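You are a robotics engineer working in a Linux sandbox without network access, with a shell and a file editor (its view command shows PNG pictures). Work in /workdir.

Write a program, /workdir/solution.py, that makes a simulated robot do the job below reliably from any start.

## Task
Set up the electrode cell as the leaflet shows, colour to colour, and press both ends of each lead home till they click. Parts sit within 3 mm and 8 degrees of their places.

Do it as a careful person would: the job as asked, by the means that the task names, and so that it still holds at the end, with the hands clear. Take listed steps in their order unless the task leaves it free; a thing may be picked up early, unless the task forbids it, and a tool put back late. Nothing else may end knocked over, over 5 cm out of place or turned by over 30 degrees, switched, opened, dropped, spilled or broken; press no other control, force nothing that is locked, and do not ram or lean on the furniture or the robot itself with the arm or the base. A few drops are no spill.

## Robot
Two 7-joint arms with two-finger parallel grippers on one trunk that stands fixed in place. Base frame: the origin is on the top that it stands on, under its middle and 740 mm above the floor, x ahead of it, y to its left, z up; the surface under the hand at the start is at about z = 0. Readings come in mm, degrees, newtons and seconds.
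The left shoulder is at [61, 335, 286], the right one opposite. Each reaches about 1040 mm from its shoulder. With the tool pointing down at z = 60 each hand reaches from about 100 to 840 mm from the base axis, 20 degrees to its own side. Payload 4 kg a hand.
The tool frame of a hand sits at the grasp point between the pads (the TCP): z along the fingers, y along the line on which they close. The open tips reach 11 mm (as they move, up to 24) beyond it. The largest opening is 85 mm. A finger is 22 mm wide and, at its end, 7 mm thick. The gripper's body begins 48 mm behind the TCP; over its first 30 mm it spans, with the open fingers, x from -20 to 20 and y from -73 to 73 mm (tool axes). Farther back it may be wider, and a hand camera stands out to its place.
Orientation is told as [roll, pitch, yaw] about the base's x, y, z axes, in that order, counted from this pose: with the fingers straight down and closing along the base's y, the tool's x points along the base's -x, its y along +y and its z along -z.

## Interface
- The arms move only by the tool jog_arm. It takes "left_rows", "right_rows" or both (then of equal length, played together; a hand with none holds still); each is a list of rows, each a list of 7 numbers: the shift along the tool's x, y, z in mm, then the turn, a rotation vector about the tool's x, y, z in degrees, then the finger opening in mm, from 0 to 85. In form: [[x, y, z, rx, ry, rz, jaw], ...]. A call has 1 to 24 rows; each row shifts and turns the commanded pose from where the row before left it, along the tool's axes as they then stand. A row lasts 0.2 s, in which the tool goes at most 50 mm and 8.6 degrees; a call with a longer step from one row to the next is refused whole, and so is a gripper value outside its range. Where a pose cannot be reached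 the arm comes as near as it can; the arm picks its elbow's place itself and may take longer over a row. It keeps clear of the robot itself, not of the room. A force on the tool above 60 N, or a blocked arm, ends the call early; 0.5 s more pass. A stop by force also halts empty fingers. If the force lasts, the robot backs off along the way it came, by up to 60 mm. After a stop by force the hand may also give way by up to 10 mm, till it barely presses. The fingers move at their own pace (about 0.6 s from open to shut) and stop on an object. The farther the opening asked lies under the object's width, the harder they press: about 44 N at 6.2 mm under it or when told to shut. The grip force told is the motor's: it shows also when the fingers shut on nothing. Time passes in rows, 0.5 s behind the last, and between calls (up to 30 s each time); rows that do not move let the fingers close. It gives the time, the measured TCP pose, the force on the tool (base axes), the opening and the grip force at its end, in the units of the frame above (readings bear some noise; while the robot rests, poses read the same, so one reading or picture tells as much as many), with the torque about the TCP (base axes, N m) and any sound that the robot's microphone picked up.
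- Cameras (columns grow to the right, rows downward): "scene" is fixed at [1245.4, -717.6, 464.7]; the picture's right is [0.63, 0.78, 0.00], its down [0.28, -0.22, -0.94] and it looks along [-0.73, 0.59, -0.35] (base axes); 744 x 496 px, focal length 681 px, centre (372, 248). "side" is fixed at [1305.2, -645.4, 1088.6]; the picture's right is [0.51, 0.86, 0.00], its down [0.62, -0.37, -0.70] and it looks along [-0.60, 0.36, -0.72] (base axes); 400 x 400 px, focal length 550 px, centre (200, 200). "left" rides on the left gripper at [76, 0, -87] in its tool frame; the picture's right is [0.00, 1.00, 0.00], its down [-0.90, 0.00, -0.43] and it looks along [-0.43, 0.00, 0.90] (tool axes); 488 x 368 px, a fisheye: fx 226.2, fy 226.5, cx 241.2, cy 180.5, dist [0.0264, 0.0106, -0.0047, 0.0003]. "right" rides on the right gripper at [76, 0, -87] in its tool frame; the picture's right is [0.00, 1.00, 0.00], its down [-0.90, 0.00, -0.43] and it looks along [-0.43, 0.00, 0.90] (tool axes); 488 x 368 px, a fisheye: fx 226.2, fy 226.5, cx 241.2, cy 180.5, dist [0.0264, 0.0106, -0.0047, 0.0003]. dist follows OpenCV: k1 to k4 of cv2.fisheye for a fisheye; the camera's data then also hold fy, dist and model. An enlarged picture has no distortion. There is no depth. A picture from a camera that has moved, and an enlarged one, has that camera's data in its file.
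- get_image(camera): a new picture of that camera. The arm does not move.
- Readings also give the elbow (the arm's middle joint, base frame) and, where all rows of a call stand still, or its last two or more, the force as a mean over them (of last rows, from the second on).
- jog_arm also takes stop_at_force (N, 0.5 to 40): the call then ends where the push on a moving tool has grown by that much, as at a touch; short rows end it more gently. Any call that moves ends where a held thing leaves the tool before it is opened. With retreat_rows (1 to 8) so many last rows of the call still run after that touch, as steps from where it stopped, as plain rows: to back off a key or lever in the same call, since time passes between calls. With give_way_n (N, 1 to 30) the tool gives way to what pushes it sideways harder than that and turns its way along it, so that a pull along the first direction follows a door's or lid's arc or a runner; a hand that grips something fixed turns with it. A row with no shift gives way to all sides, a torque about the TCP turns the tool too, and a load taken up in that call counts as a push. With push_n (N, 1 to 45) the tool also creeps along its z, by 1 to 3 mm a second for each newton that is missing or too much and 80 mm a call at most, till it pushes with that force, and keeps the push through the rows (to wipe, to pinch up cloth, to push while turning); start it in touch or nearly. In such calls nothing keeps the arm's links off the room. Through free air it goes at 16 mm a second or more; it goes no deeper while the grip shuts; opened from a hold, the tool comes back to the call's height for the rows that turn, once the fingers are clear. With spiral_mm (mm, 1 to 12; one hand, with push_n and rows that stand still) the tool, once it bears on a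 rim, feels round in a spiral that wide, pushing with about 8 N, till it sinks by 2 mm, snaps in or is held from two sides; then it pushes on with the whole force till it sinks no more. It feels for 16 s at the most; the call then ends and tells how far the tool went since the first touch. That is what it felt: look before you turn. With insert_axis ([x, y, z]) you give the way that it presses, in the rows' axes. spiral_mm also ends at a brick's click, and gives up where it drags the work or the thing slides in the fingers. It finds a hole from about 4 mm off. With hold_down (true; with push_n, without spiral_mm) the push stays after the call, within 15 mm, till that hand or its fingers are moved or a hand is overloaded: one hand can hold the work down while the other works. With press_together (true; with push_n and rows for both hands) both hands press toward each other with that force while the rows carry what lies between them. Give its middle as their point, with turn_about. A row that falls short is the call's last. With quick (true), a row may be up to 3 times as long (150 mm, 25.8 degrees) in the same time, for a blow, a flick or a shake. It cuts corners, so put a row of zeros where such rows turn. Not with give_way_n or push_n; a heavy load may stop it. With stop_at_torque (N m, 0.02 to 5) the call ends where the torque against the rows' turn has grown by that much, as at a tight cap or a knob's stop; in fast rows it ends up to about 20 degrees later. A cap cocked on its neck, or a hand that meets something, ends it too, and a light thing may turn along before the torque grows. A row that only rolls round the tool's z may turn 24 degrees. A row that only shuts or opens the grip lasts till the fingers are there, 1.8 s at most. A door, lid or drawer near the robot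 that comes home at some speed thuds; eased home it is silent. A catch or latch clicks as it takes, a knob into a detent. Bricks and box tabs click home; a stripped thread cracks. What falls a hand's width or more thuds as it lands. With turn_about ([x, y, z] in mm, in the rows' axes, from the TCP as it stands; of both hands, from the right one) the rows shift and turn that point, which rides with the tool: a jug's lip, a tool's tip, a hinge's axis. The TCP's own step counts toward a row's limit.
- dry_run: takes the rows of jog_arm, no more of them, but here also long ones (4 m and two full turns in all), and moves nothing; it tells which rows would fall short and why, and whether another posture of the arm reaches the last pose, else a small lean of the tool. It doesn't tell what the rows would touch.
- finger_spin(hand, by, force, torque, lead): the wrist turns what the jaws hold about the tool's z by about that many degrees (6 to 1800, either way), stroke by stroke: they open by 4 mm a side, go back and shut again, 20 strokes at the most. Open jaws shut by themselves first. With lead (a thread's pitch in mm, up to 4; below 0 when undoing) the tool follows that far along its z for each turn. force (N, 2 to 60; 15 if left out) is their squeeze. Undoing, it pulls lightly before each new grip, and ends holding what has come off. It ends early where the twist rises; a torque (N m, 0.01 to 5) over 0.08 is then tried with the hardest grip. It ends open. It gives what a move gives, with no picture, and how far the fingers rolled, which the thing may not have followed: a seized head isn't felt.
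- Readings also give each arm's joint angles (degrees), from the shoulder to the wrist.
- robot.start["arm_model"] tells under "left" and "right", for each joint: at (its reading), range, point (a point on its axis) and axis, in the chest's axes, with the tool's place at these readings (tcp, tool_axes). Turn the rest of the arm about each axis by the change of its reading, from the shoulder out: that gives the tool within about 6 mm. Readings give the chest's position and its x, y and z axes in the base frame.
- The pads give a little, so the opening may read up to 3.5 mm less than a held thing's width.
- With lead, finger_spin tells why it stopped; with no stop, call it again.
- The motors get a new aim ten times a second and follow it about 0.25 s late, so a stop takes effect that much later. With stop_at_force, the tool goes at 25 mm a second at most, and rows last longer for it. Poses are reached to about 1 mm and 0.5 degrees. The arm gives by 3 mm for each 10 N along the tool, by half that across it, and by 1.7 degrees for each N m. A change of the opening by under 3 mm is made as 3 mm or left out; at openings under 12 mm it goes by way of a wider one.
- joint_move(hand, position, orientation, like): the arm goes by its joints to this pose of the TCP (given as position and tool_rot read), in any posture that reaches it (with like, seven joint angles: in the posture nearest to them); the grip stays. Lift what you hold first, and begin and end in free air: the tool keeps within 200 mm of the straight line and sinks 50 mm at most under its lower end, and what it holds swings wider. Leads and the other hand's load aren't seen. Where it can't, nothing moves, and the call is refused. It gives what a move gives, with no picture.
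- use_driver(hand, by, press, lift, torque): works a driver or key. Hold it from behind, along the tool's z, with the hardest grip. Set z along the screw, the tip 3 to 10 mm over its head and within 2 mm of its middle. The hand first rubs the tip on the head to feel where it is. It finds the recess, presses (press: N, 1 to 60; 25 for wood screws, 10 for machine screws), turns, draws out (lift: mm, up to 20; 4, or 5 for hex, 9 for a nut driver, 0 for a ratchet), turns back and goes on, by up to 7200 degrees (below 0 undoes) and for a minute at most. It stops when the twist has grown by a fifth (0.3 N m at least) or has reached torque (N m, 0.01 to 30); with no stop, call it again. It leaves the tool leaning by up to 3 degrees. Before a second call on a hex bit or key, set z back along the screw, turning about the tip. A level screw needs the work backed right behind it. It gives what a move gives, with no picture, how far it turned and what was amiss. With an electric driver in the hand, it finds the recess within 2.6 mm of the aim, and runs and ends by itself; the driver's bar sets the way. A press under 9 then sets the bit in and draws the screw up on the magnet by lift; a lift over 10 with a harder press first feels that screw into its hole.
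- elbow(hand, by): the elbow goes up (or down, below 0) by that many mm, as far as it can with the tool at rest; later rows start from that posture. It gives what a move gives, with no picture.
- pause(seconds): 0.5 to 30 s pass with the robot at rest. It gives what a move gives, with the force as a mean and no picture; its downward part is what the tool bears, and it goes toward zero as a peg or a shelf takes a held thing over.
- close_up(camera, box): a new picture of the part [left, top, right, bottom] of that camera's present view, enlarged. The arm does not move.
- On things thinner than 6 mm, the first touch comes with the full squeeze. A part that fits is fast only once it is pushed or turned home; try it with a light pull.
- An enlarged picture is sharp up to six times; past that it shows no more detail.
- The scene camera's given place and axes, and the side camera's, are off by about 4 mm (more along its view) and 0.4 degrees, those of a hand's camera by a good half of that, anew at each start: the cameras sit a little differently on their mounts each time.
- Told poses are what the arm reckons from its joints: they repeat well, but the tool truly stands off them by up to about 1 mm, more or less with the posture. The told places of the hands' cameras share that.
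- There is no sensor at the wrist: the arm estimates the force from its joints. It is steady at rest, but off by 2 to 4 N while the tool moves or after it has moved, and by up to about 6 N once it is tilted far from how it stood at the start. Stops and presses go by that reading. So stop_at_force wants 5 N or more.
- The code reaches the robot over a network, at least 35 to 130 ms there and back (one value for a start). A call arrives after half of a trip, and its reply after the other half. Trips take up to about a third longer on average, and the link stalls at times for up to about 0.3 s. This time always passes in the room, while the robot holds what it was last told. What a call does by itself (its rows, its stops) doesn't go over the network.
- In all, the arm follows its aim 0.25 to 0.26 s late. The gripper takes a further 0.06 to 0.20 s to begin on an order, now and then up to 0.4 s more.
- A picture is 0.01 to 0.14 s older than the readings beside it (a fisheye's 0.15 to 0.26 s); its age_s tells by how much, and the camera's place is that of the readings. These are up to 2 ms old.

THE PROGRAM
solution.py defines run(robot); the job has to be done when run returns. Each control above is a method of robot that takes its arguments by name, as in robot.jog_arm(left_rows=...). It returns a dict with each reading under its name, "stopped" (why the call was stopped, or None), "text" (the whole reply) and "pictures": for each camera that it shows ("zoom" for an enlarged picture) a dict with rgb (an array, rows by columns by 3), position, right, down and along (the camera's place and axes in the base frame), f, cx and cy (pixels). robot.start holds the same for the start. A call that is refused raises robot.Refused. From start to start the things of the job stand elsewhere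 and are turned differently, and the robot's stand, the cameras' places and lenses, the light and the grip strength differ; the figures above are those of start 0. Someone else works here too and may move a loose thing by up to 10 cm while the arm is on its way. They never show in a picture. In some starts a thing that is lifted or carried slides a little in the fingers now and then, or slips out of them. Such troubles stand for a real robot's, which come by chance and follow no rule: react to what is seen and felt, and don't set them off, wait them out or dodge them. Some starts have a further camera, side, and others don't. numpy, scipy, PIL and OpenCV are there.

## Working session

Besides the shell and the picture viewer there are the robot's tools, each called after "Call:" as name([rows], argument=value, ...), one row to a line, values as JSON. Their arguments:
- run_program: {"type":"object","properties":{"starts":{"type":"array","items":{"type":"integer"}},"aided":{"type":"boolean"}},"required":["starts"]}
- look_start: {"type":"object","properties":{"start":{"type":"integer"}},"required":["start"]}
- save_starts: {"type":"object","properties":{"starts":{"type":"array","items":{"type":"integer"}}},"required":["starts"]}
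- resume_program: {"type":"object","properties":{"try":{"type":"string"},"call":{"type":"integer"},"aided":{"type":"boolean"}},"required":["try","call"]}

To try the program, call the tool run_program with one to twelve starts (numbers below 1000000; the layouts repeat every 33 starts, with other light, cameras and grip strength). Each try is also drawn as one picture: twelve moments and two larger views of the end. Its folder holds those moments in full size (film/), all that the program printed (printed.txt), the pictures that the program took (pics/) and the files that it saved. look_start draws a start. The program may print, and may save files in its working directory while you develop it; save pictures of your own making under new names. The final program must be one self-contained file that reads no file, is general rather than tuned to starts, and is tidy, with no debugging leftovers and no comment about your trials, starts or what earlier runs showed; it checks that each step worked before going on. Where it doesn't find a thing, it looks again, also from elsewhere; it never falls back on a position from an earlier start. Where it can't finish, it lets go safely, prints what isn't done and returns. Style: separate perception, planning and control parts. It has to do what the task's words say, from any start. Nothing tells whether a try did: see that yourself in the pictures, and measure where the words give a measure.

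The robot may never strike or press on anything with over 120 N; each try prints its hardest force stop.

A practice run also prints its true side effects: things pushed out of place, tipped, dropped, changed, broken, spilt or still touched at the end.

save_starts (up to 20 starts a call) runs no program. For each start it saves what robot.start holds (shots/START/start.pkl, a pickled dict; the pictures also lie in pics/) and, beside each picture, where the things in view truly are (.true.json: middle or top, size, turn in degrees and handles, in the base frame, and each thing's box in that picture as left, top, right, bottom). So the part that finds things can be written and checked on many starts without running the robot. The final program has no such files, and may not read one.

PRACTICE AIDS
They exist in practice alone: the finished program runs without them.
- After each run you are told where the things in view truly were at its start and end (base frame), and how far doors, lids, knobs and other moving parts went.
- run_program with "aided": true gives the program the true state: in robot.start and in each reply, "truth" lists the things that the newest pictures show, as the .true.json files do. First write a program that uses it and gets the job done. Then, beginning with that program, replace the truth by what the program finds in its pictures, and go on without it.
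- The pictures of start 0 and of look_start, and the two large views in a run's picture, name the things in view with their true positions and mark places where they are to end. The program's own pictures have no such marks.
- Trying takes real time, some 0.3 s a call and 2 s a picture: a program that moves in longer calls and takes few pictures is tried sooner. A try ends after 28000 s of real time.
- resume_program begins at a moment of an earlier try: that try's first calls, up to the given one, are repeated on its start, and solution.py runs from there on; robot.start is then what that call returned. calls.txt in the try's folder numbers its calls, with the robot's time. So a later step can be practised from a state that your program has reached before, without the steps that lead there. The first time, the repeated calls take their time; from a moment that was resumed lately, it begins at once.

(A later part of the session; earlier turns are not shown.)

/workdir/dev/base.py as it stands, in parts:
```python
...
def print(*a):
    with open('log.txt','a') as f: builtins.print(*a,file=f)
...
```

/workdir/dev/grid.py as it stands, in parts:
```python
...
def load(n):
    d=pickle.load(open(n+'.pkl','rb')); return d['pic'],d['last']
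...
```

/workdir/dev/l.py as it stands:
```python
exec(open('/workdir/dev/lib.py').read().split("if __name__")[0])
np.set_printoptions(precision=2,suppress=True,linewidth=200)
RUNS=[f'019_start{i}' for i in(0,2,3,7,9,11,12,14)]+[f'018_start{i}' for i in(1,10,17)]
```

```bash
cd /workdir; cat src/h_worker.py src/i_job.py
```

```text
class Helper:
    """The other hand. It waits out of the way, and holds the potentiostat while a plug is pushed in."""

    def __init__(self, hand, working_hand, scene):
        self.hand, self.working_hand, self.scene = hand, working_hand, scene

    def world(self, without=()):
        self.scene.other_arm = self.working_hand.solids()
        return self.scene.obstacles(without)

    def park(self):
        hand, world = self.hand, self.world()
        tools = pose([300, -270 * self.scene.open_side, 500], DOWN @ turn(Z, np.arange(0, 360, 30.0)))
        postures, cost = hand.arm.best_postures(tools[:, None], world)
        cost += squeeze(world.room(tools, hand_spheres(85)) - 20) + abs(postures - hand.joints).max(-1)
        try:
            any(hand.travel(world, [tools[i]], postures[i], self.scene.cruise()) for i in cheapest(cost)[:4])
        finally:
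            self.scene.other_arm = hand.solids()

    @contextmanager
    def holding(self, advance):
        """Bear down on the potentiostat, clear of the working hand as that goes on by the advance."""
        hand, scene = self.hand, self.scene
        try:
            hand.grip(0)
            room = self.world(["potentiostat"])
            room.solids += placed(pose(advance), scene.other_arm)
            places = carry(scene.poses["potentiostat"], block([30, 70, 110], [15, 40], [84]))
            for tool, posture in plan_touch(hand.arm, room, places):
                if hand.travel(self.world(), [backed(tool, 30), tool], posture, scene.cruise()):
                    if not hand.feel(backed(tool, -6), 2.5):
                        hand.hold_down(25)
                    break
            yield
        finally:
            hand.go(backed(hand.aim, 40), 15)
            self.park()


class Worker:
    """Takes parts and puts them where they belong."""

    def __init__(self, hand, helper, scene, observer):
        self.hand, self.helper, self.scene, self.observer = hand, helper, scene, observer
        self.held = None                # the part's pose in the tool frame
        self.source = None              # the tool pose and the posture at which it was taken

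    def travel(self, stations, posture, world=None, cruise=None):
        if not self.hand.travel(world or self.scene.obstacles(), stations, posture, self.scene.cruise() if cruise is None else cruise):
            raise Trouble("the hand finds no way")

    @contextmanager
    def gripping(self, tool, gape):
        """Come the last of the way to a pose with open fingers; should the grip go wrong, open and back out."""
        hand = self.hand
        try:
            hand.feel(hand.line_up(tool, axis(tool, 2), (36, 20)))
            if gap(hand.pose, tool)[0] > 2.5:
                raise Trouble("something is under the fingers")
            yield
        except Trouble:
            self.scene.misses.append(tool)
            if hand.jaw < gape:
                hand.feel(tool)
                hand.grip(gape)
            hand.go(backed(tool, HOVER), 10)
            raise

    def lift(self, height):
        """Go straight up, unless what is held is caught on something."""
        top = shifted(self.hand.aim, height * Z)
        if not any(self.hand.feel(top, 5, 12) for _ in range(2)):
            raise Trouble("the load is caught")

    def take(self, name, plan):
        """Grip a part and lift it clear."""
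        hand, scene, how = self.hand, self.scene, HANDLING[sort_of(name)]
        expected = scene.poses[name]
        tool = expected @ plan.grasp
        hand.grip(plan.gape)
        self.travel([backed(tool, HOVER), tool], plan.pick_posture)
        if not self.observer.refine(name):
            scene.misses.append(tool)
            raise Trouble(f"the {name} isn't where it was")
        tool = shifted(tool, (origin(scene.poses[name]) - origin(expected)) * [1, 1, 0])
        with self.gripping(tool, plan.gape):
            hand.grip(how.hold)
            if not how.width - 3.5 < hand.opening < how.width + 1.5 + plan.gape - how.gape:
                raise Trouble(f"the fingers don't hold the {name}")
            held = centred(name, invert(hand.pose) @ scene.poses[name])
            self.lift(how.lift + 10)
        self.held, self.source, hand.load = held, (tool, plan.pick_posture), load_spheres(name, held)
        del scene.poses[name]
        scene.unrack(name)
        self.check_grip(name)

    def holds(self, name):
        """Whether the part is in the fingers; if it has slipped out, it is taken to lie below them."""
        how = HANDLING[sort_of(name)]
        if self.held is not None and self.hand.opening < (how.width + how.hold) / 2 - 0.5:
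            self.scene.lose(name, origin(self.hand.pose @ self.held))
            self.held = self.hand.load = None
        return self.held is not None

    def check_grip(self, name):
        if not self.holds(name):
            raise Trouble(f"the {name} has slipped out")

    def let_go(self, name, opening):
        hand = self.hand
        self.scene.poses[name] = hand.pose @ self.held
        hand.grip(opening)
        self.held = hand.load = None
        if name == "magnet":
            hand.rest()
            hand.grip(12)
        hand.go(backed(hand.aim, 20), 7)
        hand.go(backed(hand.aim, 30))

    def put_down(self, name, tool, posture):
        """Carry the held part to a free spot, where the tool has this pose, and leave it there."""
        hand, lift = self.hand, HANDLING[sort_of(name)].lift
        self.travel([shifted(tool, (lift + 10) * Z), tool], posture, self.scene.tethered(name))
        self.check_grip(name)
        with suppress(Trouble):                           # a part that has swung in the fingers touches early
            hand.feel(shifted(hand.line_up(tool, -Z, (lift + 4, lift)), -1.5 * Z), 2)
        hand.ease(-Z)
        self.let_go(name, hand.opening + 12)

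    def put_back(self, name):
        """Leave the part where it was taken from; if there is no way there, below the hand."""
        with suppress(Trouble):
            if self.holds(name):
                self.put_down(name, *self.source)
        if self.holds(name):
            self.hand.feel(shifted(self.hand.aim, (self.source[0][2, 3] - self.hand.aim[2, 3]) * Z), 5)
            self.let_go(name, self.hand.opening + 12)

    def fetch(self, name, plan):
        self.take(name, plan)
        self.put_down(name, plan.goal @ invert(self.held), plan.place_posture)

    def hoist(self, name, plan):
        """Lift an end of a lead by its cable, and lay it out elsewhere."""
        hand, scene = self.hand, self.scene
        hand.grip(CORD_GAPE)
        self.travel([backed(plan.tool, HOVER), plan.tool], plan.pick_posture)
        with self.gripping(plan.tool, CORD_GAPE):
            hand.grip(0)
            self.lift(50)
            if hand.opening < 0.8:
                raise Trouble("the fingers don't hold the cable")
        try:
            world, height = scene.tethered(name, plan.hang - 2 * KINDS[name].size, [name]), max(plan.hang + 60, 190)
            hand.feel(hand.arm.raised(hand.aim, height), 5, 12)
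            hand.load = np.array([[*(hand.aim[2, :3] * -depth + 20 * Z), 15] for depth in np.arange(15, plan.hang - 15, 20)])
            self.travel([hand.arm.raised(plan.touchdown, height), plan.touchdown, plan.release], plan.place_posture, world, 0)
            hand.rest(1.5)
            hand.feel(plan.touchdown, 5, 10)
            hand.feel(plan.release, 5, 10)
        finally:
            scene.lose(name, origin(hand.pose) + origin(plan.touchdown - plan.release) * 0.7)
            hand.load = None
            hand.grip(30)
            hand.go(backed(hand.aim, 50), 15)

    def lay_out(self, name, plan):
        """Lift a lead clear by its connector and let its plug down in the open. Otherwise the plug would be
        dragged against the potentiostat."""
        hand, scene, plug_name = self.hand, self.scene, ends_of(colour_of(name))[0]
        for tool, posture in plan_layout(hand.arm, scene, name, plan.goal @ invert(self.held), plan.place_posture):
            if hand.travel(scene.obstacles(), [tool], posture, scene.cruise()):
                self.check_grip(name)
                scene.poses[plug_name] = pose(origin(tool) * [1, 1, 0]) @ KINDS[plug_name].rests[0].attitude
        if hand.aim[2, 3] > DANGLE:
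            hand.rest(3)
            hand.go(shifted(hand.aim, (DANGLE - 10 - hand.aim[2, 3]) * Z), 15)

    def present(self, name, plan):
        """Carry the held part to just before its seat. Gives the tool pose at which it is in there, and the way in."""
        how = HANDLING[sort_of(name)]
        for _ in range(3):
            tool, way = plan.goal @ invert(self.held), -axis(plan.goal, 2)
            self.travel([shifted(tool, -(how.entry + STANDOFF) * way), tool], plan.place_posture, self.scene.tethered(name))
            self.check_grip(name)
            before, self.held = self.held, self.observer.in_hand(name, self.held)
            self.hand.load = load_spheres(name, self.held)
            if np.less(gap(before, self.held), (4, 6)).all():
                return plan.goal @ invert(self.held), way
            plan = plan_seat(self.hand.arm, self.scene, name, invert(self.held), self.hand.joints)
            if plan.cost == np.inf:
                break
        raise Trouble(f"the {name} has moved in the fingers")

    def steadied(self, name, advance):
        return self.helper.holding(advance) if sort_of(name) == "plug" else nullcontext()

    def insert(self, name, plan):
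        """Carry the held part to its seat, put it in and let go. Tells whether it clicked."""
        hand, how = self.hand, HANDLING[sort_of(name)]
        tool, way = self.present(name, plan)
        start, clicks = hand.aim, hand.link.clicks
        with self.steadied(name, origin(tool - start)):
            try:
                tool = shifted(tool, self.observer.misaim(name, self.held))
                (self.mate if how.catch else self.push_in)(name, tool, way)
            except Trouble:
                hand.go(start, 5)
                raise
            self.let_go(name, how.leave)
        return hand.link.clicks > clicks

    def push_in(self, name, tool, way):
        """Take the tool along the way to the pose at which the held part is in its seat."""
        hand, how = self.hand, HANDLING[sort_of(name)]
        home = hand.line_up(tool, way, (how.entry + 9, how.entry + 3))
        if name == "magnet":
            hand.feel(home, 2)
        else:
            hand.feel(shifted(home, 4 * way), 2)
            if origin(tool - hand.pose) @ way > 2:
                hand.seek(way)
            hand.ease(way)
        if origin(tool - hand.pose) @ way > 2.5:
            raise Trouble(f"the {name} doesn't go in")

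    def mate(self, name, tool, way):
        """Find the seat of the held end by light touches round where it is expected, and push it home."""
        hand, how, clicks = self.hand, HANDLING[sort_of(name)], self.hand.link.clicks
        for touch in range(8):
            goal = shifted(tool, frame(way, X + Z) @ heading(137.5 * touch) * 1.15 * np.sqrt(touch))
            hand.go(shifted(goal, -(how.entry + 13) * way), 5)
            hand.go(shifted(hand.line_up(goal, way, (how.entry + 8, how.entry + 3)), -(how.entry + 1) * way))
            idle = hand.force
            hand.press(goal, way, idle, 8)
            self.check_grip(name)
            if origin(goal - hand.pose) @ way < (how.entry + how.catch) / 2 - 1.5 or hand.link.clicks > clicks:
                if hand.link.clicks == clicks:
                    hand.press(goal, way, idle, 30)
                hand.rest()
                return hand.ease(way)
            hand.go(shifted(hand.aim, -10 * way), 5)
        raise Trouble(f"the {name} doesn't go in")

    def press_home(self, name):
        """Press on an end that is in its seat; tells whether it clicked, or is as far in as it goes."""
        hand, way, clicks = self.hand, -axis(self.scene.seat(name), 2), self.hand.link.clicks
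        gape, hold = (18, 7) if sort_of(name) == "plug" else (0, 0)
        hand.grip(gape)
        for tool, posture in plan_press(hand.arm, self.scene, name):
            start = shifted(tool, -5 * way)
            if hand.travel(self.scene.obstacles(), [backed(start, HOVER), start], posture, self.scene.cruise()):
                with self.steadied(name, origin(tool - hand.pose)):
                    with self.gripping(start, gape):
                        hand.grip(hold)
                    firm = hand.press(shifted(tool, 6 * way), way, hand.force, 32)
                    hand.rest()
                    hand.go(shifted(hand.pose, -4 * way), 5)
                    hand.grip(gape)
                    hand.go(backed(hand.aim, HOVER), 10)
                return firm or hand.link.clicks > clicks
        return False

    def nudge_magnet(self):
        """Drag the magnet toward the middle of the glass."""
        hand = self.hand
        (start, end), posture = plan_nudge(hand.arm, self.scene)
        hand.grip(STRADDLE)
        self.travel([backed(start, HOVER), start], posture)
        hand.feel(shifted(hand.line_up(start, -Z, (52, 46)), -4 * Z), 2)
        if abs(hand.pose[2, 3] - start[2, 3]) < 3:
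            for _ in range(4):
                rest = origin(end - hand.pose) * [1, 1, 0]
                if norm(rest) > 0.5:
                    hand.go(shifted(hand.aim, rest), 2)
        hand.go(shifted(hand.aim, 8 * Z), 4)
        hand.go(backed(start, HOVER), 15)


# ======================================================================================
# The job
# ======================================================================================

class Job:
    ATTEMPTS = 8

    def __init__(self, robot):
        link = Link(robot)
        open_side = np.sign(robot.start["pictures"]["scene"]["position"][1])
        self.hand, other_hand = (Hand(link, name) for name in ("left", "right")[::int(open_side)])
        self.scene = Scene(open_side)
        self.observer = Observer(self.hand, self.scene)
        self.helper = Helper(other_hand, self.hand, self.scene)
        self.worker = Worker(self.hand, self.helper, self.scene, self.observer)

    def prepare(self):
        """Take the other arm out of the way and get to know the table."""
        scene, observer = self.scene, self.observer
        for hand in (self.helper.hand, self.hand):
            hand.go(hand.arm.raised(hand.aim, 380))
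        self.helper.park()
        tiles = observer.survey()
        scene.note("leaflet", find_leaflet(tiles, scene.open_side)[0])
        observer.sketch(["potentiostat", "holder", "lid", "glass", "magnet", *PLUGS, *CONNECTORS], tiles)
        observer.locate("potentiostat")
        observer.calibrate()
        observer.locate("potentiostat")
        observer.align_scene_camera()
        observer.locate("holder")

    def pick(self, name):
        """Take a part so that it can be put in; one that lies awkwardly is first moved to a better spot."""
        scene, arm = self.scene, self.hand.arm
        for toll in (2, 4, 6, np.inf):                    # what a further detour has to save
            if name not in [f"{colour} electrode" for colour in scene.racked]:
                self.observer.locate(name)
            plan = Plan() if name in scene.doubtful and toll < np.inf else plan_install(arm, scene, name)
            fetch = plan_fetch(arm, scene, name) if plan.cost > 5 + toll else Plan()
            least = min(plan.cost, fetch.cost + toll)
            awkward = least > 8 + toll and sort_of(name) in TAILS
            hoist = plan_hoist(arm, scene, name, self.observer.inspect_cord(name)) if awkward else Hoist()
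            if hoist.cost + 4 + toll < least:
                self.worker.hoist(name, hoist)
            elif least < plan.cost:
                self.worker.fetch(name, fetch)
            else:
                break
        if plan.cost == np.inf:
            raise Trouble(f"the hand can't get at the {name}")
        self.worker.take(name, plan)
        return plan

    def put_in(self, name, plan):
        """Put the held part in; tells whether it clicked."""
        with suppress(Trouble):
            return self.worker.insert(name, plan)
        self.worker.check_grip(name)
        return self.worker.insert(name, plan)

    def centre_magnet(self):
        for _ in range(8):
            if gap(self.scene.poses["magnet"], self.scene.seat("magnet"))[0] < 1.9:
                return
            self.worker.nudge_magnet()
            if not self.observer.check("magnet"):
                break
        raise Trouble("the magnet doesn't get to the middle of the glass")

    def attempt(self, name, again):
        """One try at bringing a part to its seat. After a failed one, things may be elsewhere: even in their seats."""
        scene, observer, sort, clicked = self.scene, self.observer, sort_of(name), False
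        if sort == "plug":
            observer.find_sockets()
        elif again and name == "glass":
            observer.locate("potentiostat")
        elif again and sort == "electrode" and scene.racked:
            observer.locate("holder")
        if not (again and observer.check(name)):
            plan = self.pick(name)
            if sort == "connector" and not scene.seated.intersection(ends_of(colour_of(name))):
                self.worker.lay_out(name, plan)
            clicked = self.put_in(name, plan)
            if not observer.check(name):
                raise Trouble(f"the {name} isn't in its seat")
        if sort in TAILS and not clicked and not (self.worker.press_home(name) and observer.check(name)):
            raise Trouble(f"the {name} doesn't click")
        if name == "magnet":
            self.centre_magnet()
        scene.seated.add(name)

    def install(self, names, urgency=lambda name: 0, failures=0):
        """Bring parts to their seats, the most urgent first, trying again after each trouble."""
        failures = dict.fromkeys(names, failures)
        while failures:
            name = min(failures, key=lambda one: (failures[one] // 2, -urgency(one)))
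            try:
                self.attempt(name, failures[name] > 0)
                del failures[name]
            except Trouble:
                self.worker.put_back(name)
                failures[name] += 1
                if failures[name] == self.ATTEMPTS:
                    raise

    def distance(self, name, other):
        """How far a part lies, seen from above, from the seat of another."""
        known = name in self.scene.poses
        return norm(origin(self.scene.poses[name] - self.scene.seat(other))[:2]) if known else np.inf

    def plug_urgency(self, name):
        """First come plugs that another would cover; else the cables lie best if the nearest to the cell is first."""
        return -min(70, *(self.distance(name, other) for other in PLUGS if other != name)) - SOCKETS[colour_of(name)] / 100

    def do(self):
        scene = self.scene
        self.prepare()
        for name in SEATS:
            if sort_of(name) not in TAILS:
                self.install([name])
        self.install(CONNECTORS, lambda name: -self.distance(name, name))     # a far lead is dragged across the near ones
        self.observer.sketch(PLUGS, self.observer.survey())
        self.install(PLUGS, self.plug_urgency)
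        for name in ["yellow electrode", *CONNECTORS, *PLUGS]:
            if not self.observer.check(name):
                scene.seated.remove(name)
                self.install([name], failures=1)

    def withdraw(self):
        """Take both hands well clear."""
        with suppress(Trouble):
            self.observer.stand_over(np.array([350, 200 * self.scene.open_side, 0.0]), 520, (90, 75, 60), spare=340)


def run(robot):
    job = Job(robot)
    try:
        job.do()
    except Trouble as trouble:
        print(f"Given up, as {trouble}. Not done:", ", ".join(name for name in SEATS if name not in job.scene.seated))
    job.withdraw()
```

```bash
cd /workdir; cat dev/dbg.py; cat dev/hi.sh dev/lo.sh; W=220 dev/hi.sh 031 3 'magnet' | head -40
```

```text
# ---- dev harness ----
import pickle, builtins, time, os, functools, traceback
np.set_printoptions(precision=1,suppress=True,linewidth=200)
def log(*a):
    with open('log.txt','a') as f: builtins.print(*a,file=f)
T0=time.time(); LIMIT=[1150,42]
TAG=['']; COUNT=[0]; TRUTH={}; CLOCK=[0]
_call=Link.call
def call(self,control,**kw):
    if COUNT[0]>LIMIT[0] or time.time()-T0>LIMIT[1]*60: raise RuntimeError('dev limit')
    try: r=_call(self,control,**kw)
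    except Trouble as e:
        log('> REFUSED',e)
        if control!='joint_move': raise RuntimeError(str(e))
        raise
    COUNT[0]+=1; CLOCK[0]=r.get('clock',CLOCK[0])
    for t in r.get('truth',[]) or []: TRUTH[t['name']]=dict(t,n=COUNT[0])
    extra=[x[:150] for x in r['text'].split('\n') if x and not x.startswith(('left_','right_','chest','clock','right joints','left joints'))] if control not in('get_image','close_up') else []
    h=kw.get('hand') or ('left' if 'left_rows' in kw else 'right')
    if control in('jog_arm','joint_move'):
        opts={k:(np.round(v,2).tolist() if k=='insert_axis' else v) for k,v in kw.items() if k not in('left_rows','right_rows','hand','position','orientation','like')}
        log(f"  #{COUNT[0]} t{r['clock']} {control[:5]} {h[0]}{len(kw.get(h+'_rows',[]))}",r[h+'_position'],np.round(r[h+'_tool_rot']).astype(int).tolist(),'F',r[h+'_force'],'o',r[h+'_opening'],opts or '',extra or '')
    return r
Link.call=call
_view=Hand.view
def view(self,picture):
    v=_view(self,picture)
    n=f"v{COUNT[0]:04d}_{TAG[0].replace(' ','-')}"
    os.makedirs('v',exist_ok=True)
    pic={k:x for k,x in picture.items() if k!='rgb'}; pic['png']=cv2.imencode('.png',picture['rgb'][...,::-1],[cv2.IMWRITE_PNG_COMPRESSION,1])[1]
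    pickle.dump(dict(pic=pic,hand=self.name,tool=self.pose,opening=self.opening,correction=self.correction,cast=self.cast,truth=dict(TRUTH),clock=CLOCK[0],
        far=WORKER[0].observer.scene_camera.correction if WORKER else None,poses=dict(SCENE[0].poses) if SCENE else {},seated=set(SCENE[0].seated) if SCENE else set(),held=getattr(WORKER[0],'held',None) if WORKER else None),open('v/'+n+'.pkl','wb'))
    return v
Hand.view=view
SCENE=[]; WORKER=[]
_ji=Job.__init__
def ji(self,robot):
    os.makedirs('v',exist_ok=True); s={k:robot.start[k] for k in('arm_model','chest position','chest axes')}
    s['pictures']={k:{**p,'rgb':p['rgb'].shape} for k,p in robot.start['pictures'].items()}; pickle.dump(s,open('v/start.pk','wb'))
    _ji(self,robot); SCENE.append(self.scene); WORKER.append(self.worker)
    pickle.dump(s,open('v/start.pk','wb'))
    for t in robot.start.get('truth',[]): TRUTH[t['name']]=dict(t,n=0)
Job.__init__=ji
def scene_pic(link,target,radius,tag,cam='scene'):
    p=link.robot.start['pictures'][cam]; v=(target-p['position'])@frame(p['along'],p['right']); c=np.array([p['cx'],p['cy']])+p['f']*v[:2]/v[2]; h=p['f']*radius/v[2]
    r=link.call('close_up',camera=cam,box=[int(x) for x in (*np.maximum(c-h,0),*np.minimum(c+h,[744,496]))])['pictures']['zoom']
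    pic={k:x for k,x in r.items() if k!='rgb'}; pic['png']=cv2.imencode('.png',r['rgb'][...,::-1])[1]; W=WORKER[0]
    pickle.dump(dict(pic=pic,hand=cam,tool=W.hand.pose,opening=W.hand.opening,correction=np.eye(4),cast=np.ones(3),truth=dict(TRUTH),clock=CLOCK[0],poses=dict(SCENE[0].poses),seated=set(SCENE[0].seated),held=W.held),open(f'v/v{COUNT[0]:04d}_{tag}.pkl','wb'))
TN={'holder':'electrode holder','glass':'glass cell','magnet':'stirring magnet','lid':'cell lid','yellow electrode':'yellow gas tube'}
def tr(name):
    t=TRUTH.get(TN.get(name,name))
    return f"true#{t['n']} {np.array(t['centre']).astype(int).tolist()} y{t['yaw']:.0f} t{t['tilt']}" if t else ''
def fmt(x):
    if isinstance(x,np.ndarray) and x.shape!=(4,4): return str(x) if x.shape==(3,) else ''
    if isinstance(x,Cord): return 'z'+str(x.places[::4,2].round().astype(int).tolist())+' e'+str(np.minimum(x.errors[::4],9).round().astype(int).tolist())
    if isinstance(x,Hoist): return f'Hoist({x.cost:.1f}'+(')' if x.tool is None else f' at {origin(x.tool)} hang {x.hang:.0f} to {origin(x.touchdown)})')
    if isinstance(x,Plan): return f"Plan({x.cost:.1f})" if x.grasp is None else f"Plan({x.cost:.1f} tilt {np.degrees(np.arctan2(x.grasp[2,0],-x.grasp[2,2])):.0f} G{origin(x.grasp)} to {fmt(x.goal)})"
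    if isinstance(x,np.ndarray) and x.shape==(4,4): return f"{origin(x)}z{np.round(axis(x,2),2).tolist()}y{np.degrees(np.arctan2(x[1,0],x[0,0])):.1f}"
    if isinstance(x,(float,np.floating)): return f"{x:.2f}"
    if isinstance(x,list): return f'[{len(x)}]'
    if isinstance(x,tuple): return ' '.join(map(fmt,x))
    return str(x)[:60]
DEPTH=[0]
def trace(owner,fn,tag=True,pose_=True,pre=False):
    f=getattr(owner,fn) if owner else globals()[fn]
    def g(*a,**k):
        name=next((x for x in a if isinstance(x,str)),''); old=TAG[0]; P=SCENE[0].poses if SCENE else {}; was=P.get(name)
        if tag: TAG[0]=f"{fn}-{name}"
        if pre: log('>'+' '*DEPTH[0]+f"#{COUNT[0]} {fn} {name} ...")
        DEPTH[0]+=1; t=time.process_time()
        try: r=f(*a,**k)
        except Trouble as e:
            log('>'+' '*(DEPTH[0]-1)+f"#{COUNT[0]} {fn} {name} TROUBLE {e}",tr(name)); raise
        finally: DEPTH[0]-=1; TAG[0]=old
        now=P.get(name); t=time.process_time()-t
        log('>'+' '*DEPTH[0]+f"#{COUNT[0]} {fn} {name}",'' if r is None else '= '+fmt(r),*([fmt(now),f"d{origin(now)-origin(was)}" if was is not None and now is not was else '',tr(name)] if pose_ and now is not None else []),f'cpu{t:.0f}' if t>3 else '')
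        return r
    setattr(owner,fn,g) if owner else globals().__setitem__(fn,g)
for fn in('inspect','inspect_end','inspect_cord','misaim','align_scene_camera','refine','in_hand','survey','calibrate','check','find_sockets'):
    if hasattr(Observer,fn): trace(Observer,fn)
for fn in('take','insert','let_go','put_down','nudge_magnet','press_home','fetch','hoist','lay_out'):
    if hasattr(Worker,fn): trace(Worker,fn,pose_=fn=='let_go')
for fn in('attempt',):
    if hasattr(Job,fn): trace(Job,fn,pose_=False)
trace(Helper,'park',False,False); trace(Hand,'hold_down',False,False)
for fn in('plan_install','plan_fetch','plan_hoist','plan_nudge','find_leaflet'):
    if fn in globals(): trace(None,fn,False,False)
_sk=Observer.sketch
def sk(self,names,*a,**k):
    _sk(self,names,*a,**k)
    for n in names: log('> sketch',n,fmt(self.scene.poses.get(n)),tr(n))
Observer.sketch=sk
_fit=fit
def fit(*a,**k):
    r=_fit(*a,**k)
    if traceback.extract_stack(limit=2)[0].name not in('best_fit','<genexpr>','<listcomp>','calibrate'): log(f'>      share {r[1]:.2f}')
    return r
_lu=Hand.line_up
def lu(self,goal,way,d):
    a=_lu(self,goal,way,d); e=origin(self.pose-goal); GOAL[0]=goal; return a
Hand.line_up=lu
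GOAL=[None]; CURVE=[]
_pr=Hand.press
def pr(self,goal,way,idle,*a):
    g=self.go; cur=[]
    def note(): F=self.force-idle; cur.append(f"{origin(goal-self.pose)@way:.1f}:{-F@way:.0f}"+(f"/{norm(F-way*(F@way)):.0f}" if norm(F-way*(F@way))>4 else '')+('!' if 'heard' in self.link.reply['text'] else ''))
    def go(*a,**k): r=g(*a,**k); note(); return r
    note(); self.go=go; e=origin(self.pose-goal)
    try: r=_pr(self,goal,way,idle,*a)
    finally: del self.go
    log('>     press',e-way*(e@way),' '.join(cur[-9:])); return r
Hand.press=pr
_sp=SceneCamera.picture
def sp(self,target,radius):
    c=self.link.close_up; got=[]; self.link.close_up=lambda *a:(got.append(c(*a)),got[0])[1]
    try: v=_sp(self,target,radius)
    finally: del self.link.close_up
    r=got[0]; pic={k:x for k,x in r.items() if k!='rgb'}; pic['png']=cv2.imencode('.png',r['rgb'][...,::-1],[cv2.IMWRITE_PNG_COMPRESSION,1])[1]; W=WORKER[0]; t=W.hand.pose
    pickle.dump(dict(pic=pic,hand='scene',tool=t,opening=W.hand.opening,correction=invert(t)@self.correction@t,cast=self.cast,truth=dict(TRUTH),clock=CLOCK[0],poses=dict(SCENE[0].poses),seated=set(SCENE[0].seated),held=W.held),open(f"v/v{COUNT[0]:04d}_far{TAG[0].replace(' ','-')}.pkl",'wb'))
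    return v
SceneCamera.picture=sp
_fe=Scene.find_ends
def fe(self,*a):
    r=_fe(self,*a); log('>      ends',r,self.doubtful or '',[len(x) for x in self.cables.values()]); return r
Scene.find_ends=fe
_ph=plan_install
def plan_install(arm,scene,name,_f=_ph):
    if sort_of(name) in TAILS: pickle.dump(({k:v for k,v in scene.__dict__.items() if k!='kinds'},name),open(f'v/plan{COUNT[0]}.pk','wb'))
    return _f(arm,scene,name)
_sk2=Hand.seek
def sk2(self,way):
    a=self.pose; _sk2(self,way); log(f'>     seek from {origin(GOAL[0]-a)@way:.1f} to {origin(GOAL[0]-self.pose)@way:.1f}',origin(self.pose-a))
Hand.seek=sk2
_cal=calibrate
def calibrate(series,h):
    c=_cal(series,h); log('> calib',origin(c@CAMERA)-origin(CAMERA),np.round(rotvec(c[:3,:3]),2).tolist(),*[np.array([carry(t@c@invert(t),s) for t,s in S]).round(1).tolist() for S in series]); return c
_tv=Hand.travel
def tv(self,world,stations,posture,cruise=0.0):
    r=_tv(self,world,stations,posture,cruise)
    if not r:
        log('>     no route',self.name,origin(self.aim),origin(stations[0]))
        pickle.dump(dict(solids=world.solids,sp=self.spheres(),start=self.aim,q=self.joints,st=stations,po=posture,cruise=cruise,hand=self.name),open(f'v/route{COUNT[0]}.pk','wb'))
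    return r
Hand.travel=tv
_run=run
def run(robot):
    try: _run(robot)
    except Exception as e: log('> EXC',repr(e),[f'{f.name}:{f.lineno}' for f in traceback.extract_tb(e.__traceback__)][-7:]); builtins.print('EXC',repr(e))
    log('> end cpu',round(time.process_time()),'clock',CLOCK[0])
#!/bin/bash
# hi.sh run-number start [grep pattern]
r=$(ls -d /workdir/runs/*$1_start$2); grep '^>' $r/log.txt | grep -E "${3:-.}" | cut -c2-${W:-210}
#!/bin/bash
# lo.sh run start first last
r=$(ls -d /workdir/runs/*$1_start$2); awk -v a=$3 -v b=$4 '{if(match($0,/#[0-9]+/)){n=substr($0,RSTART+1,RLENGTH-1)+0} if(n>=a&&n<=b)print}' $r/log.txt | sed -e "s/'stop_at_force'/saf/; s/the force on the tool changed by as much as was asked; the.*backed//; s/jog_a //; s/stopped in row/STOP/" | cut -c1-${W:-230}
 sketch magnet [ 731.8 -296.9   -0. ]z[-0.0, -0.0, 1.0]y-0.0 true#17 [732, -294, 6] y-149 t0
 #91 inspect magnet = True [ 732.  -293.    -1.1]z[-0.0, 0.0, 1.0]y-0.1 d[ 0.2  3.9 -1.1] true#91 [732, -294, 6] y-149 t0 
 #91 plan_install magnet = Plan(2.3 tilt 0 G[ 0.   0.  31.4] to [ 355.4 -116.2   50.1]z[-0.0, -0.0, 1.0]y100.1) 
  #95 refine magnet = True [ 732.1 -292.7   -1.1]z[-0.0, 0.0, 1.0]y-0.1 d[ 0.1  0.3 -0. ] true#95 [732, -294, 6] y-149 t0 
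 #100 take magnet  
  #103 in_hand magnet = [ 5.  -0.2 27.1]z[-0.36, -0.0, -0.93]y-46.9 
 #103 insert magnet TROUBLE the magnet has moved in the fingers true#103 [355, -116, 117] y-48 t0
  #106 in_hand magnet = [ 3.9 -0.4 27. ]z[-0.36, -0.0, -0.93]y-46.8 
  #106 misaim magnet = [0. 0. 0.] 
 #110 insert magnet TROUBLE the magnet doesn't go in true#110 [352, -120, 116] y-47 t21
#110 attempt magnet TROUBLE the magnet doesn't go in true#110 [352, -120, 116] y-47 t21
 #120 let_go magnet  [ 736.1 -295.     3.1]z[-0.26, 0.25, 0.93]y2.1  true#120 [732, -293, 55] y-147 t0 
#120 put_down magnet  
 #123 check magnet = False [ 736.1 -295.     3.1]z[-0.26, 0.25, 0.93]y2.1  true#123 [335, -82, 107] y-162 t17 
 #126 inspect magnet = False [ 736.1 -295.     3.1]z[-0.26, 0.25, 0.93]y2.1  true#126 [705, -245, 67] y-160 t32 
 #135 inspect magnet = False 
 #138 inspect magnet = False 
 #141 inspect magnet = False 
 #162 inspect magnet = False 
 #168 inspect magnet = False 
 #171 inspect magnet = False 
 #192 inspect magnet = False 
 #198 inspect magnet = False 
#198 attempt magnet TROUBLE the magnet isn't found true#198 [399, -157, 116] y2 t30
 #201 check magnet = False 
 #222 inspect magnet = False 
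 #228 inspect magnet = False 
 #231 inspect magnet = False 
 #252 inspect magnet = False 
 #258 inspect magnet = False 
 #261 inspect magnet = False 
#261 attempt magnet TROUBLE the magnet isn't found true#261 [532, -87, 161] y-40 t16
 #264 check magnet = False 
 #285 inspect magnet = False 
 #291 inspect magnet = False 
 #294 inspect magnet = False 
 #309 inspect magnet TROUBLE there is no place to look from true#309 [196, -202, 71] y36 t39
 #315 inspect magnet = False 
 #318 inspect magnet = False 
#318 attempt magnet TROUBLE the magnet isn't found true#318 [549, -216, 152] y-40 t27
```

```bash
cd /workdir; cat dev/t13.py | head -30; for s in 5 8 14; do echo == $s; W=170 dev/hi.sh 031 $s 'in_hand' | awk '{$1=$1};1' | head -30; done
```

```text
exec(open('/workdir/dev/l.py').read())
# believed vs true pose of held parts at the standoff
TN={'glass':'glass cell','magnet':'stirring magnet','lid':'cell lid','yellow electrode':'yellow gas tube'}
for f in sorted(f for a in sys.argv[2:] for f in glob.glob(f'/workdir/runs/{a}/v/v*in_hand-*{sys.argv[1]}*.pkl')):
    d=raw(f); v=loadv(f); n=v.name.split('-',1)[1].replace('-',' '); t=d['truth'].get(TN.get(n,n)); tool=d['tool']
    T,s=fit(KINDS[n].model,[v],tool@d['held'],(1.5,0.5,0.7,0.4,2,1),Observer.FINE,tool[:3,:3])
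    off={'plug':[0,0,-2.2],'connector':[4.5,0,0],'electrode':[0,0,-17]}.get(sort_of(n),[0,0,0])
    print(f.split('/')[3][-6:],v.name,f'{s:.2f}',carry(T,off)-t['centre'],'fit moved',origin(T-tool@d['held']),'axis',np.round(axis(T,2),2),'true yaw',t['yaw'],'tilt',t['tilt'])
== 5
#75 in_hand glass = [22.8 0.2 52.8]z[-0.49, 0.01, -0.87]y17.0
#103 in_hand magnet = [-1.9 0.5 25.5]z[0.65, 0.0, -0.76]y90.2
#106 in_hand magnet = [-2.7 0.6 25.4]z[0.64, 0.0, -0.77]y90.2
#145 in_hand magnet = [-0.3 -0.3 30.6]z[0.0, -0.0, -1.0]y75.2
#175 in_hand lid = [ 2.9 0.4 29.5]z[-0.26, 0.0, -0.97]y119.8
#197 in_hand yellow electrode = [ 0.7 -0.4 22.2]z[-0.27, 0.0, -0.96]y60.7
#222 in_hand blue electrode = [ 0.8 -0.6 22.1]z[-0.26, 0.0, -0.97]y46.2
#247 in_hand red electrode = [ 1.5 -0.4 22.1]z[-0.49, 0.0, -0.87]y33.2
#258 in_hand red electrode = [ 1.7 -1. 22.2]z[-0.49, 0.01, -0.87]y33.0
#309 in_hand red electrode = [ 1.1 -0.7 20.3]z[-0.5, 0.0, -0.87]y62.9
#334 in_hand green electrode = [ 0.8 -0.6 21.6]z[-0.27, -0.0, -0.96]y60.9
#345 in_hand green electrode = [ 0.7 -0.9 21.7]z[-0.27, -0.0, -0.96]y60.9
#451 in_hand blue connector = [-15.2 -0.2 16.2]z[-0.87, -0.0, -0.49]y75.0
#504 in_hand red connector = [-12.2 -0.1 19.5]z[-0.96, -0.01, -0.26]y87.7
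== 8
#75 in_hand glass = [-29.4 -0.1 57.4]z[0.51, -0.0, -0.86]y-17.6
#78 in_hand glass = [-29.2 -0.1 57.4]z[0.51, -0.0, -0.86]y-17.7
#106 in_hand magnet = [-0.2 -0.2 31. ]z[0.0, -0.0, -1.0]y-45.2
#135 in_hand lid = [ 4.1 0.2 27.9]z[-0.26, 0.0, -0.97]y-118.3
#157 in_hand yellow electrode = [ 0.1 0.7 21.6]z[0.26, 0.0, -0.96]y164.3
#254 in_hand blue electrode = [-1. 0.6 22. ]z[0.27, 0.0, -0.96]y148.9
#280 in_hand red electrode = [ 1.9 0.2 21.1]z[-0.49, 0.0, -0.87]y-63.3
#305 in_hand green electrode = [-0.4 0.5 21.8]z[0.28, 0.0, -0.96]y149.3
#482 in_hand green connector = [-12.9 0. 23.3]z[-1.0, -0.0, -0.05]y89.3
#485 in_hand green connector = [-13.5 0.1 23.2]z[-1.0, -0.0, -0.05]y89.3
#652 in_hand red connector = [11.6 0.7 16.2]z[0.89, -0.0, -0.46]y-94.3
#655 in_hand red connector = [11.4 0.3 16.2]z[0.89, -0.0, -0.46]y-94.4
#837 in_hand blue connector = [-13. -0.2 18.3]z[-0.86, 0.0, -0.51]y74.7
== 14
#84 in_hand glass = [-12.3 0.1 57.4]z[0.25, 0.0, -0.97]y15.7
#134 in_hand magnet = [-1.1 -0.6 31.6]z[0.01, -0.0, -1.0]y45.0
#194 in_hand lid = [ 3. 0.1 27.8]z[-0.26, -0.0, -0.97]y119.0
#216 in_hand yellow electrode = [ 2.2 0.1 21.8]z[-0.5, 0.0, -0.87]y-0.2
#241 in_hand blue electrode = [ 0.3 -0.7 22.2]z[-0.26, -0.0, -0.97]y15.1
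#266 in_hand red electrode = [ 1.8 -0.4 21.4]z[-0.49, -0.0, -0.87]y16.9
#291 in_hand green electrode = [ 0.8 -0.5 21.8]z[-0.26, -0.0, -0.97]y15.5
#366 in_hand green connector = [-14. -0.2 24.1]z[-1.0, -0.0, 0.01]y90.7
#369 in_hand green connector = [-14.3 -0.2 24.2]z[-1.0, -0.0, 0.02]y91.0
#418 in_hand green connector = [-14.9 -0.2 24.1]z[-1.0, -0.01, 0.02]y91.1
#589 in_hand red connector = [-6.3 -0.3 22.5]z[-0.54, -0.0, -0.84]y109.3
#592 in_hand red connector = [-5.5 -0.3 22.8]z[-0.54, -0.0, -0.84]y109.4
#668 in_hand red connector = [-6.6 0.1 22.5]z[-0.54, -0.0, -0.84]y109.5
```

```bash
cd /workdir; W=200 dev/hi.sh 031 5 'connector|plug' | sed -n 1,60p | grep -v 'inspect_end green'; cat dev/x5.py; ls runs/031_start5/v | grep _sw
```

```text
 sketch blue plug [800.7 -17.2   6. ]z[1.0, 0.02, 0.01]y34.3 true#17 [801, -18, 6] y96 t90
 sketch green plug [ 843.4 -200.9    6.1]z[1.0, -0.02, 0.01]y4.3 true#17 [843, -203, 6] y-91 t90
 sketch red plug [ 859.  -146.3    6. ]z[1.0, 0.05, 0.01]y65.5 true#17 [859, -147, 6] y96 t90
 sketch blue connector [514.6  25.8   7.7]z[-0.99, 0.09, -0.08]y3.9 true#17 [518, 28, 8] y86 t90
 sketch green connector [ 735.  -247.1    7.7]z[0.22, 0.98, 0.03]y42.3 true#17 [734, -246, 7] y167 t90
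 sketch red connector [653.6  -8.3  10.6]z[-0.05, -0.01, 1.0]y-0.0 true#17 [655, -10, 8] y-27 t90
      ends ['blue connector']  [93, 0, 22]
 #367 inspect_end blue connector = True [518.6  25.6   6.7]z[0.99, -0.12, -0.06]y84.2 d[ 4.  -0.2 -1. ] true#367 [518, 28, 8] y86 t90 
 #367 plan_install blue connector = Plan(13.7 tilt 90 G[-9.7 20.6 -0.5] to [ 468.1 -102.6  148.1]z[0.0, -0.0, 1.0]y159.1) 
 #367 plan_fetch blue connector = Plan(5.2 tilt 75 G[-5.5 20.2 -4.9] to [ 580.6 -312.     7.5]z[-0.12, -0.99, 0.0]y-6.7) 
   #371 refine blue connector = True [518.2  25.4   6.7]z[0.99, -0.09, -0.06]y85.7 d[-0.4 -0.1 -0. ] true#371 [518, 28, 8] y86 t90 
  #376 take blue connector  
   #384 let_go blue connector  [ 580.6 -311.9    7.4]z[-0.12, -0.99, -0.0]y-6.9  true#384 [583, -317, 9] y9 t90 
  #384 put_down blue connector  
 #384 fetch blue connector  
      ends ['blue connector']  [89, 0, 0]
 #393 inspect_end blue connector = True [ 580.6 -316.2    6.8]z[0.13, -0.99, 0.07]y8.7 d[ 0.  -4.3 -0.5] true#393 [583, -317, 9] y9 t90 
 #393 plan_install blue connector = Plan(13.1 tilt -60 G[ 6.1 20.5 -0.2] to [ 468.1 -102.6  148.1]z[0.0, -0.0, 1.0]y19.1) 
 #393 plan_fetch blue connector = Plan(9.0 tilt 90 G[  5.9  19.6 -10.5] to [ 580.6 -312.     7.5]z[0.13, -0.99, 0.0]y7.5) 
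 #399 inspect_cord blue connector = z[12, 19, 16, 10, 7, 4, 2, 2, 2, 3, 3] e[1, 1, 1, 1, 1, 1, 1, 1, 1, 1, 1] [ 580.6 -316.2    6.8]z[0.13, -0.99, 0.07]y8.7  true#399 [583, -317, 9] y9 t90 
 #399 plan_hoist blue connector = Hoist(3.6 at [ 607.9 -316.2   33. ] hang 52 to [ 700.6 -357.    76.5]) 
 #413 hoist blue connector  
      ends ['blue connector']  [99, 0, 0]
 #425 inspect_end blue connector = True [ 645.9 -347.6    6.9]z[-0.16, -0.98, 0.09]y-6.6  true#425 [648, -349, 10] y-7 t90 
 #425 plan_install blue connector = Plan(13.8 tilt -60 G[10.5 19.  -3.9] to [ 468.1 -102.6  148.1]z[0.0, -0.0, 1.0]y-150.9) 
 #425 plan_fetch blue connector = Plan(11.0 tilt -90 G[ 10.   18.2 -10.5] to [ 640.6 -357.     7.5]z[-0.16, -0.99, 0.0]y-9.3) 
  #430 refine blue connector = True [ 645.9 -348.5    6.9]z[-0.15, -0.99, 0.09]y-5.7 d[ 0.  -0.9  0. ] true#430 [648, -349, 10] y-7 t90 
 #435 take blue connector  
 #447 lay_out blue connector  
  #451 in_hand blue connector = [-15.2  -0.2  16.2]z[-0.87, -0.0, -0.49]y75.0 
  #454 misaim blue connector = [0.1 0.8 0.1] 
  #471 let_go blue connector  [ 467.8 -101.2  147.9]z[-0.0, -0.0, 1.0]y-151.0  true#471 [465, -105, 148] y-144 t2 
 #471 insert blue connector = True 
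 #474 check blue connector = True [ 468.5 -103.7  148. ]z[0.0, 0.0, 1.0]y-151.0 d[ 0.8 -2.6  0.2] true#474 [465, -105, 148] y-144 t2 
#474 attempt blue connector  cpu11
      ends ['red connector']  [0, 0, 114]
 #483 inspect_end red connector = True [658.8 -13.1   7. ]z[-0.64, -0.76, 0.07]y-39.4 d[ 5.2 -4.8 -3.6] true#483 [661, -16, 8] y-38 t90 
 #483 plan_install red connector = Plan(6.4 tilt -75 G[ 3.8 20.7 -4.9] to [ 468.2 -130.5  147.5]z[0.01, -0.01, 1.0]y-140.9) 
  #488 refine red connector = True [659.1 -13.7   7. ]z[-0.64, -0.77, 0.07]y-39.1 d[ 0.3 -0.5  0. ] true#488 [661, -16, 8] y-38 t90 
 #493 take red connector  
 #500 lay_out red connector  
  #504 in_hand red connector = [-12.2  -0.1  19.5]z[-0.96, -0.01, -0.26]y87.7 
  #507 misaim red connector = [ 0.3  0.2 -0.5] 
  #523 let_go red connector  [ 469.4 -130.2  148.8]z[0.01, 0.0, 1.0]y-140.7  true#523 [468, -134, 148] y-96 t1 
 #523 insert red connector = True 
 #526 check red connector = True [ 469.  -130.3  147.5]z[0.0, -0.0, 1.0]y-140.7 d[-0.4 -0.2 -1.3] true#526 [468, -134, 148] y-96 t1 
#526 attempt red connector  
#571 attempt green connector TROUBLE the green connector isn't found true#571 [543, -1755, -730] y-92 t90
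 #580 check green connector = False 
#623 attempt green connector TROUBLE the green connector isn't found true#623 [543, -1755, -730] y-92 t90
 #632 check green connector = False 
#665 attempt green connector TROUBLE the green connector isn't found true#665 [543, -1755, -730] y-92 t90
 #674 check green connector = False 
_lo=Worker.lay_out
def lo(self,name,plan):
    h=self.hand; L=h.link; r,t=h.rest,h.travel; first=not self.scene.seated&set(CONNECTORS)
    def pic(): scene_pic(L,np.array([560,200*self.scene.open_side,200.]),400,'sw')
    def rest(s=0.5):
        if not first: return r(s)
        for i in range(3): r(0.6); pic()
    def tv(*a): x=t(*a); pic(); return x
    h.rest,h.travel=rest,tv
    try: _lo(self,name,plan)
    finally: del h.rest,h.travel
    pic()
Worker.lay_out=lo
v0438_sw.pkl
v0440_sw.pkl
v0442_sw.pkl
v0444_sw.pkl
v0446_sw.pkl
v0448_sw.pkl
v0496_sw.pkl
v0498_sw.pkl
v0501_sw.pkl
```

```bash
cd /workdir; grep -h 'green' runs/031_start5/log.txt | head -0; python - <<'E'
import pickle,glob
for f in sorted(glob.glob('/workdir/runs/031_start5/v/v0[345]*.pkl')):
    d=pickle.load(open(f,'rb')); t=d['truth']
    s=' '.join(f"{k.split()[0][0]}{k.split()[-1][0]}#{t[k]['n']}{[int(x) for x in t[k]['centre']]}" for k in t if k in('green plug','green connector','blue plug','red plug'))
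    n=int(f.split('/')[-1][1:5])
    if 355<n<535 and ('sw' in f or n%3==0): print(f.split('/')[-1][:22],s)
E
RAW=1 python dev/ov.py 3 0.75 031_5:_sw; dev/lo.sh 031 5 432 448
```

```text
v0387_inspect_end-blue gc#387[543, -1755, -730] gp#387[485, -1866, -734] rp#387[867, -243, 6] bp#387[758, -69, 6]
v0390_inspect_end-blue gc#390[543, -1755, -730] gp#390[485, -1866, -734] rp#390[867, -243, 6] bp#390[758, -69, 6]
v0393_inspect_end-blue gc#393[543, -1755, -730] gp#393[485, -1866, -734] rp#393[867, -243, 6] bp#393[758, -69, 6]
v0396_inspect_cord-blu gc#396[543, -1755, -730] gp#396[485, -1866, -734] rp#396[867, -243, 6] bp#396[758, -69, 6]
v0399_inspect_cord-blu gc#399[543, -1755, -730] gp#399[485, -1866, -734] rp#399[867, -243, 6] bp#399[758, -69, 6]
v0438_sw.pkl gc#438[543, -1755, -730] gp#438[485, -1866, -734] rp#438[867, -243, 6] bp#438[760, 44, 243]
v0440_sw.pkl gc#440[543, -1755, -730] gp#440[485, -1866, -734] rp#440[867, -243, 6] bp#440[357, -346, 235]
v0442_sw.pkl gc#442[543, -1755, -730] gp#442[485, -1866, -734] rp#442[867, -243, 6] bp#442[360, -340, 235]
v0444_sw.pkl gc#444[543, -1755, -730] gp#444[485, -1866, -734] rp#444[867, -243, 6] bp#444[409, -302, 234]
v0446_sw.pkl gc#446[543, -1755, -730] gp#446[485, -1866, -734] rp#446[867, -243, 6] bp#446[399, -311, 233]
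v0448_sw.pkl gc#448[543, -1755, -730] gp#448[485, -1866, -734] rp#448[867, -243, 6] bp#448[393, -315, 132]
v0453_misaim-blue-conn gc#453[543, -1755, -730] gp#453[485, -1866, -734] rp#453[867, -243, 6] bp#453[411, -227, 6]
v0474_check-blue-conne gc#474[543, -1755, -730] gp#474[485, -1866, -734] rp#474[867, -243, 6] bp#474[411, -226, 6]
v0477_inspect_end-red- gc#477[543, -1755, -730] gp#477[485, -1866, -734] rp#477[867, -243, 6] bp#477[411, -226, 6]
v0480_inspect_end-red- gc#480[543, -1755, -730] gp#480[485, -1866, -734] rp#480[867, -243, 6] bp#480[411, -226, 6]
v0483_inspect_end-red- gc#483[543, -1755, -730] gp#483[485, -1866, -734] rp#483[867, -243, 6] bp#483[411, -226, 6]
v0496_sw.pkl gc#496[543, -1755, -730] gp#496[485, -1866, -734] rp#496[880, -102, 234] bp#496[411, -226, 6]
v0498_sw.pkl gc#498[543, -1755, -730] gp#498[485, -1866, -734] rp#498[548, -286, 229] bp#498[411, -226, 6]
v0501_sw.pkl gc#501[543, -1755, -730] gp#501[485, -1866, -734] rp#501[513, -312, 125] bp#501[411, -226, 6]
v0504_in_hand-red-conn gc#504[543, -1755, -730] gp#504[485, -1866, -734] rp#504[456, -229, 9] bp#504[413, -225, 8]
v0507_farmisaim-red-co gc#507[543, -1755, -730] gp#507[485, -1866, -734] rp#507[456, -229, 9] bp#507[413, -225, 8]
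  #432 t638.5 r4 [645.4, -351.8, 47.2] [0, 25, -99] F [0.2, -0.6, 0.7] o 22.4 {saf: 6.0} 
  #433 t640.9 r9 [647.0, -342.9, 28.2] [0, 25, -99] F [0.7, -0.2, 1.4] o 22.4 {saf: 6.0} 
  #434 t642.0 r1 [647.0, -342.7, 28.1] [0, 25, -99] F [0.3, 0.2, 1.5] o 14.7  
  #435 t643.9 r7 [647.3, -343.1, 63.1] [0, 25, -99] F [-0.1, -0.8, -1.3] o 14.7 {saf: 12} 
> #435 take blue connector  
  #436 t649.6 r24 [748.1, -101.9, 465.6] [-43, -30, 112] F [1.1, -1.3, -0.7] o 14.7  
  #437 t651.7 r8 [783.1, -20.0, 601.1] [0, -60, 46] F [0.9, -1.0, -0.8] o 14.7  
  #439 t655.1 r13 [398.8, -355.6, 595.1] [1, -60, 30] F [1.0, -0.2, -0.5] o 14.7  
  #447 t660.9 r7 [400.4, -355.2, 494.7] [1, -60, 30] F [0.5, -1.3, -0.1] o 14.7  
> #447 lay_out blue connector  
```

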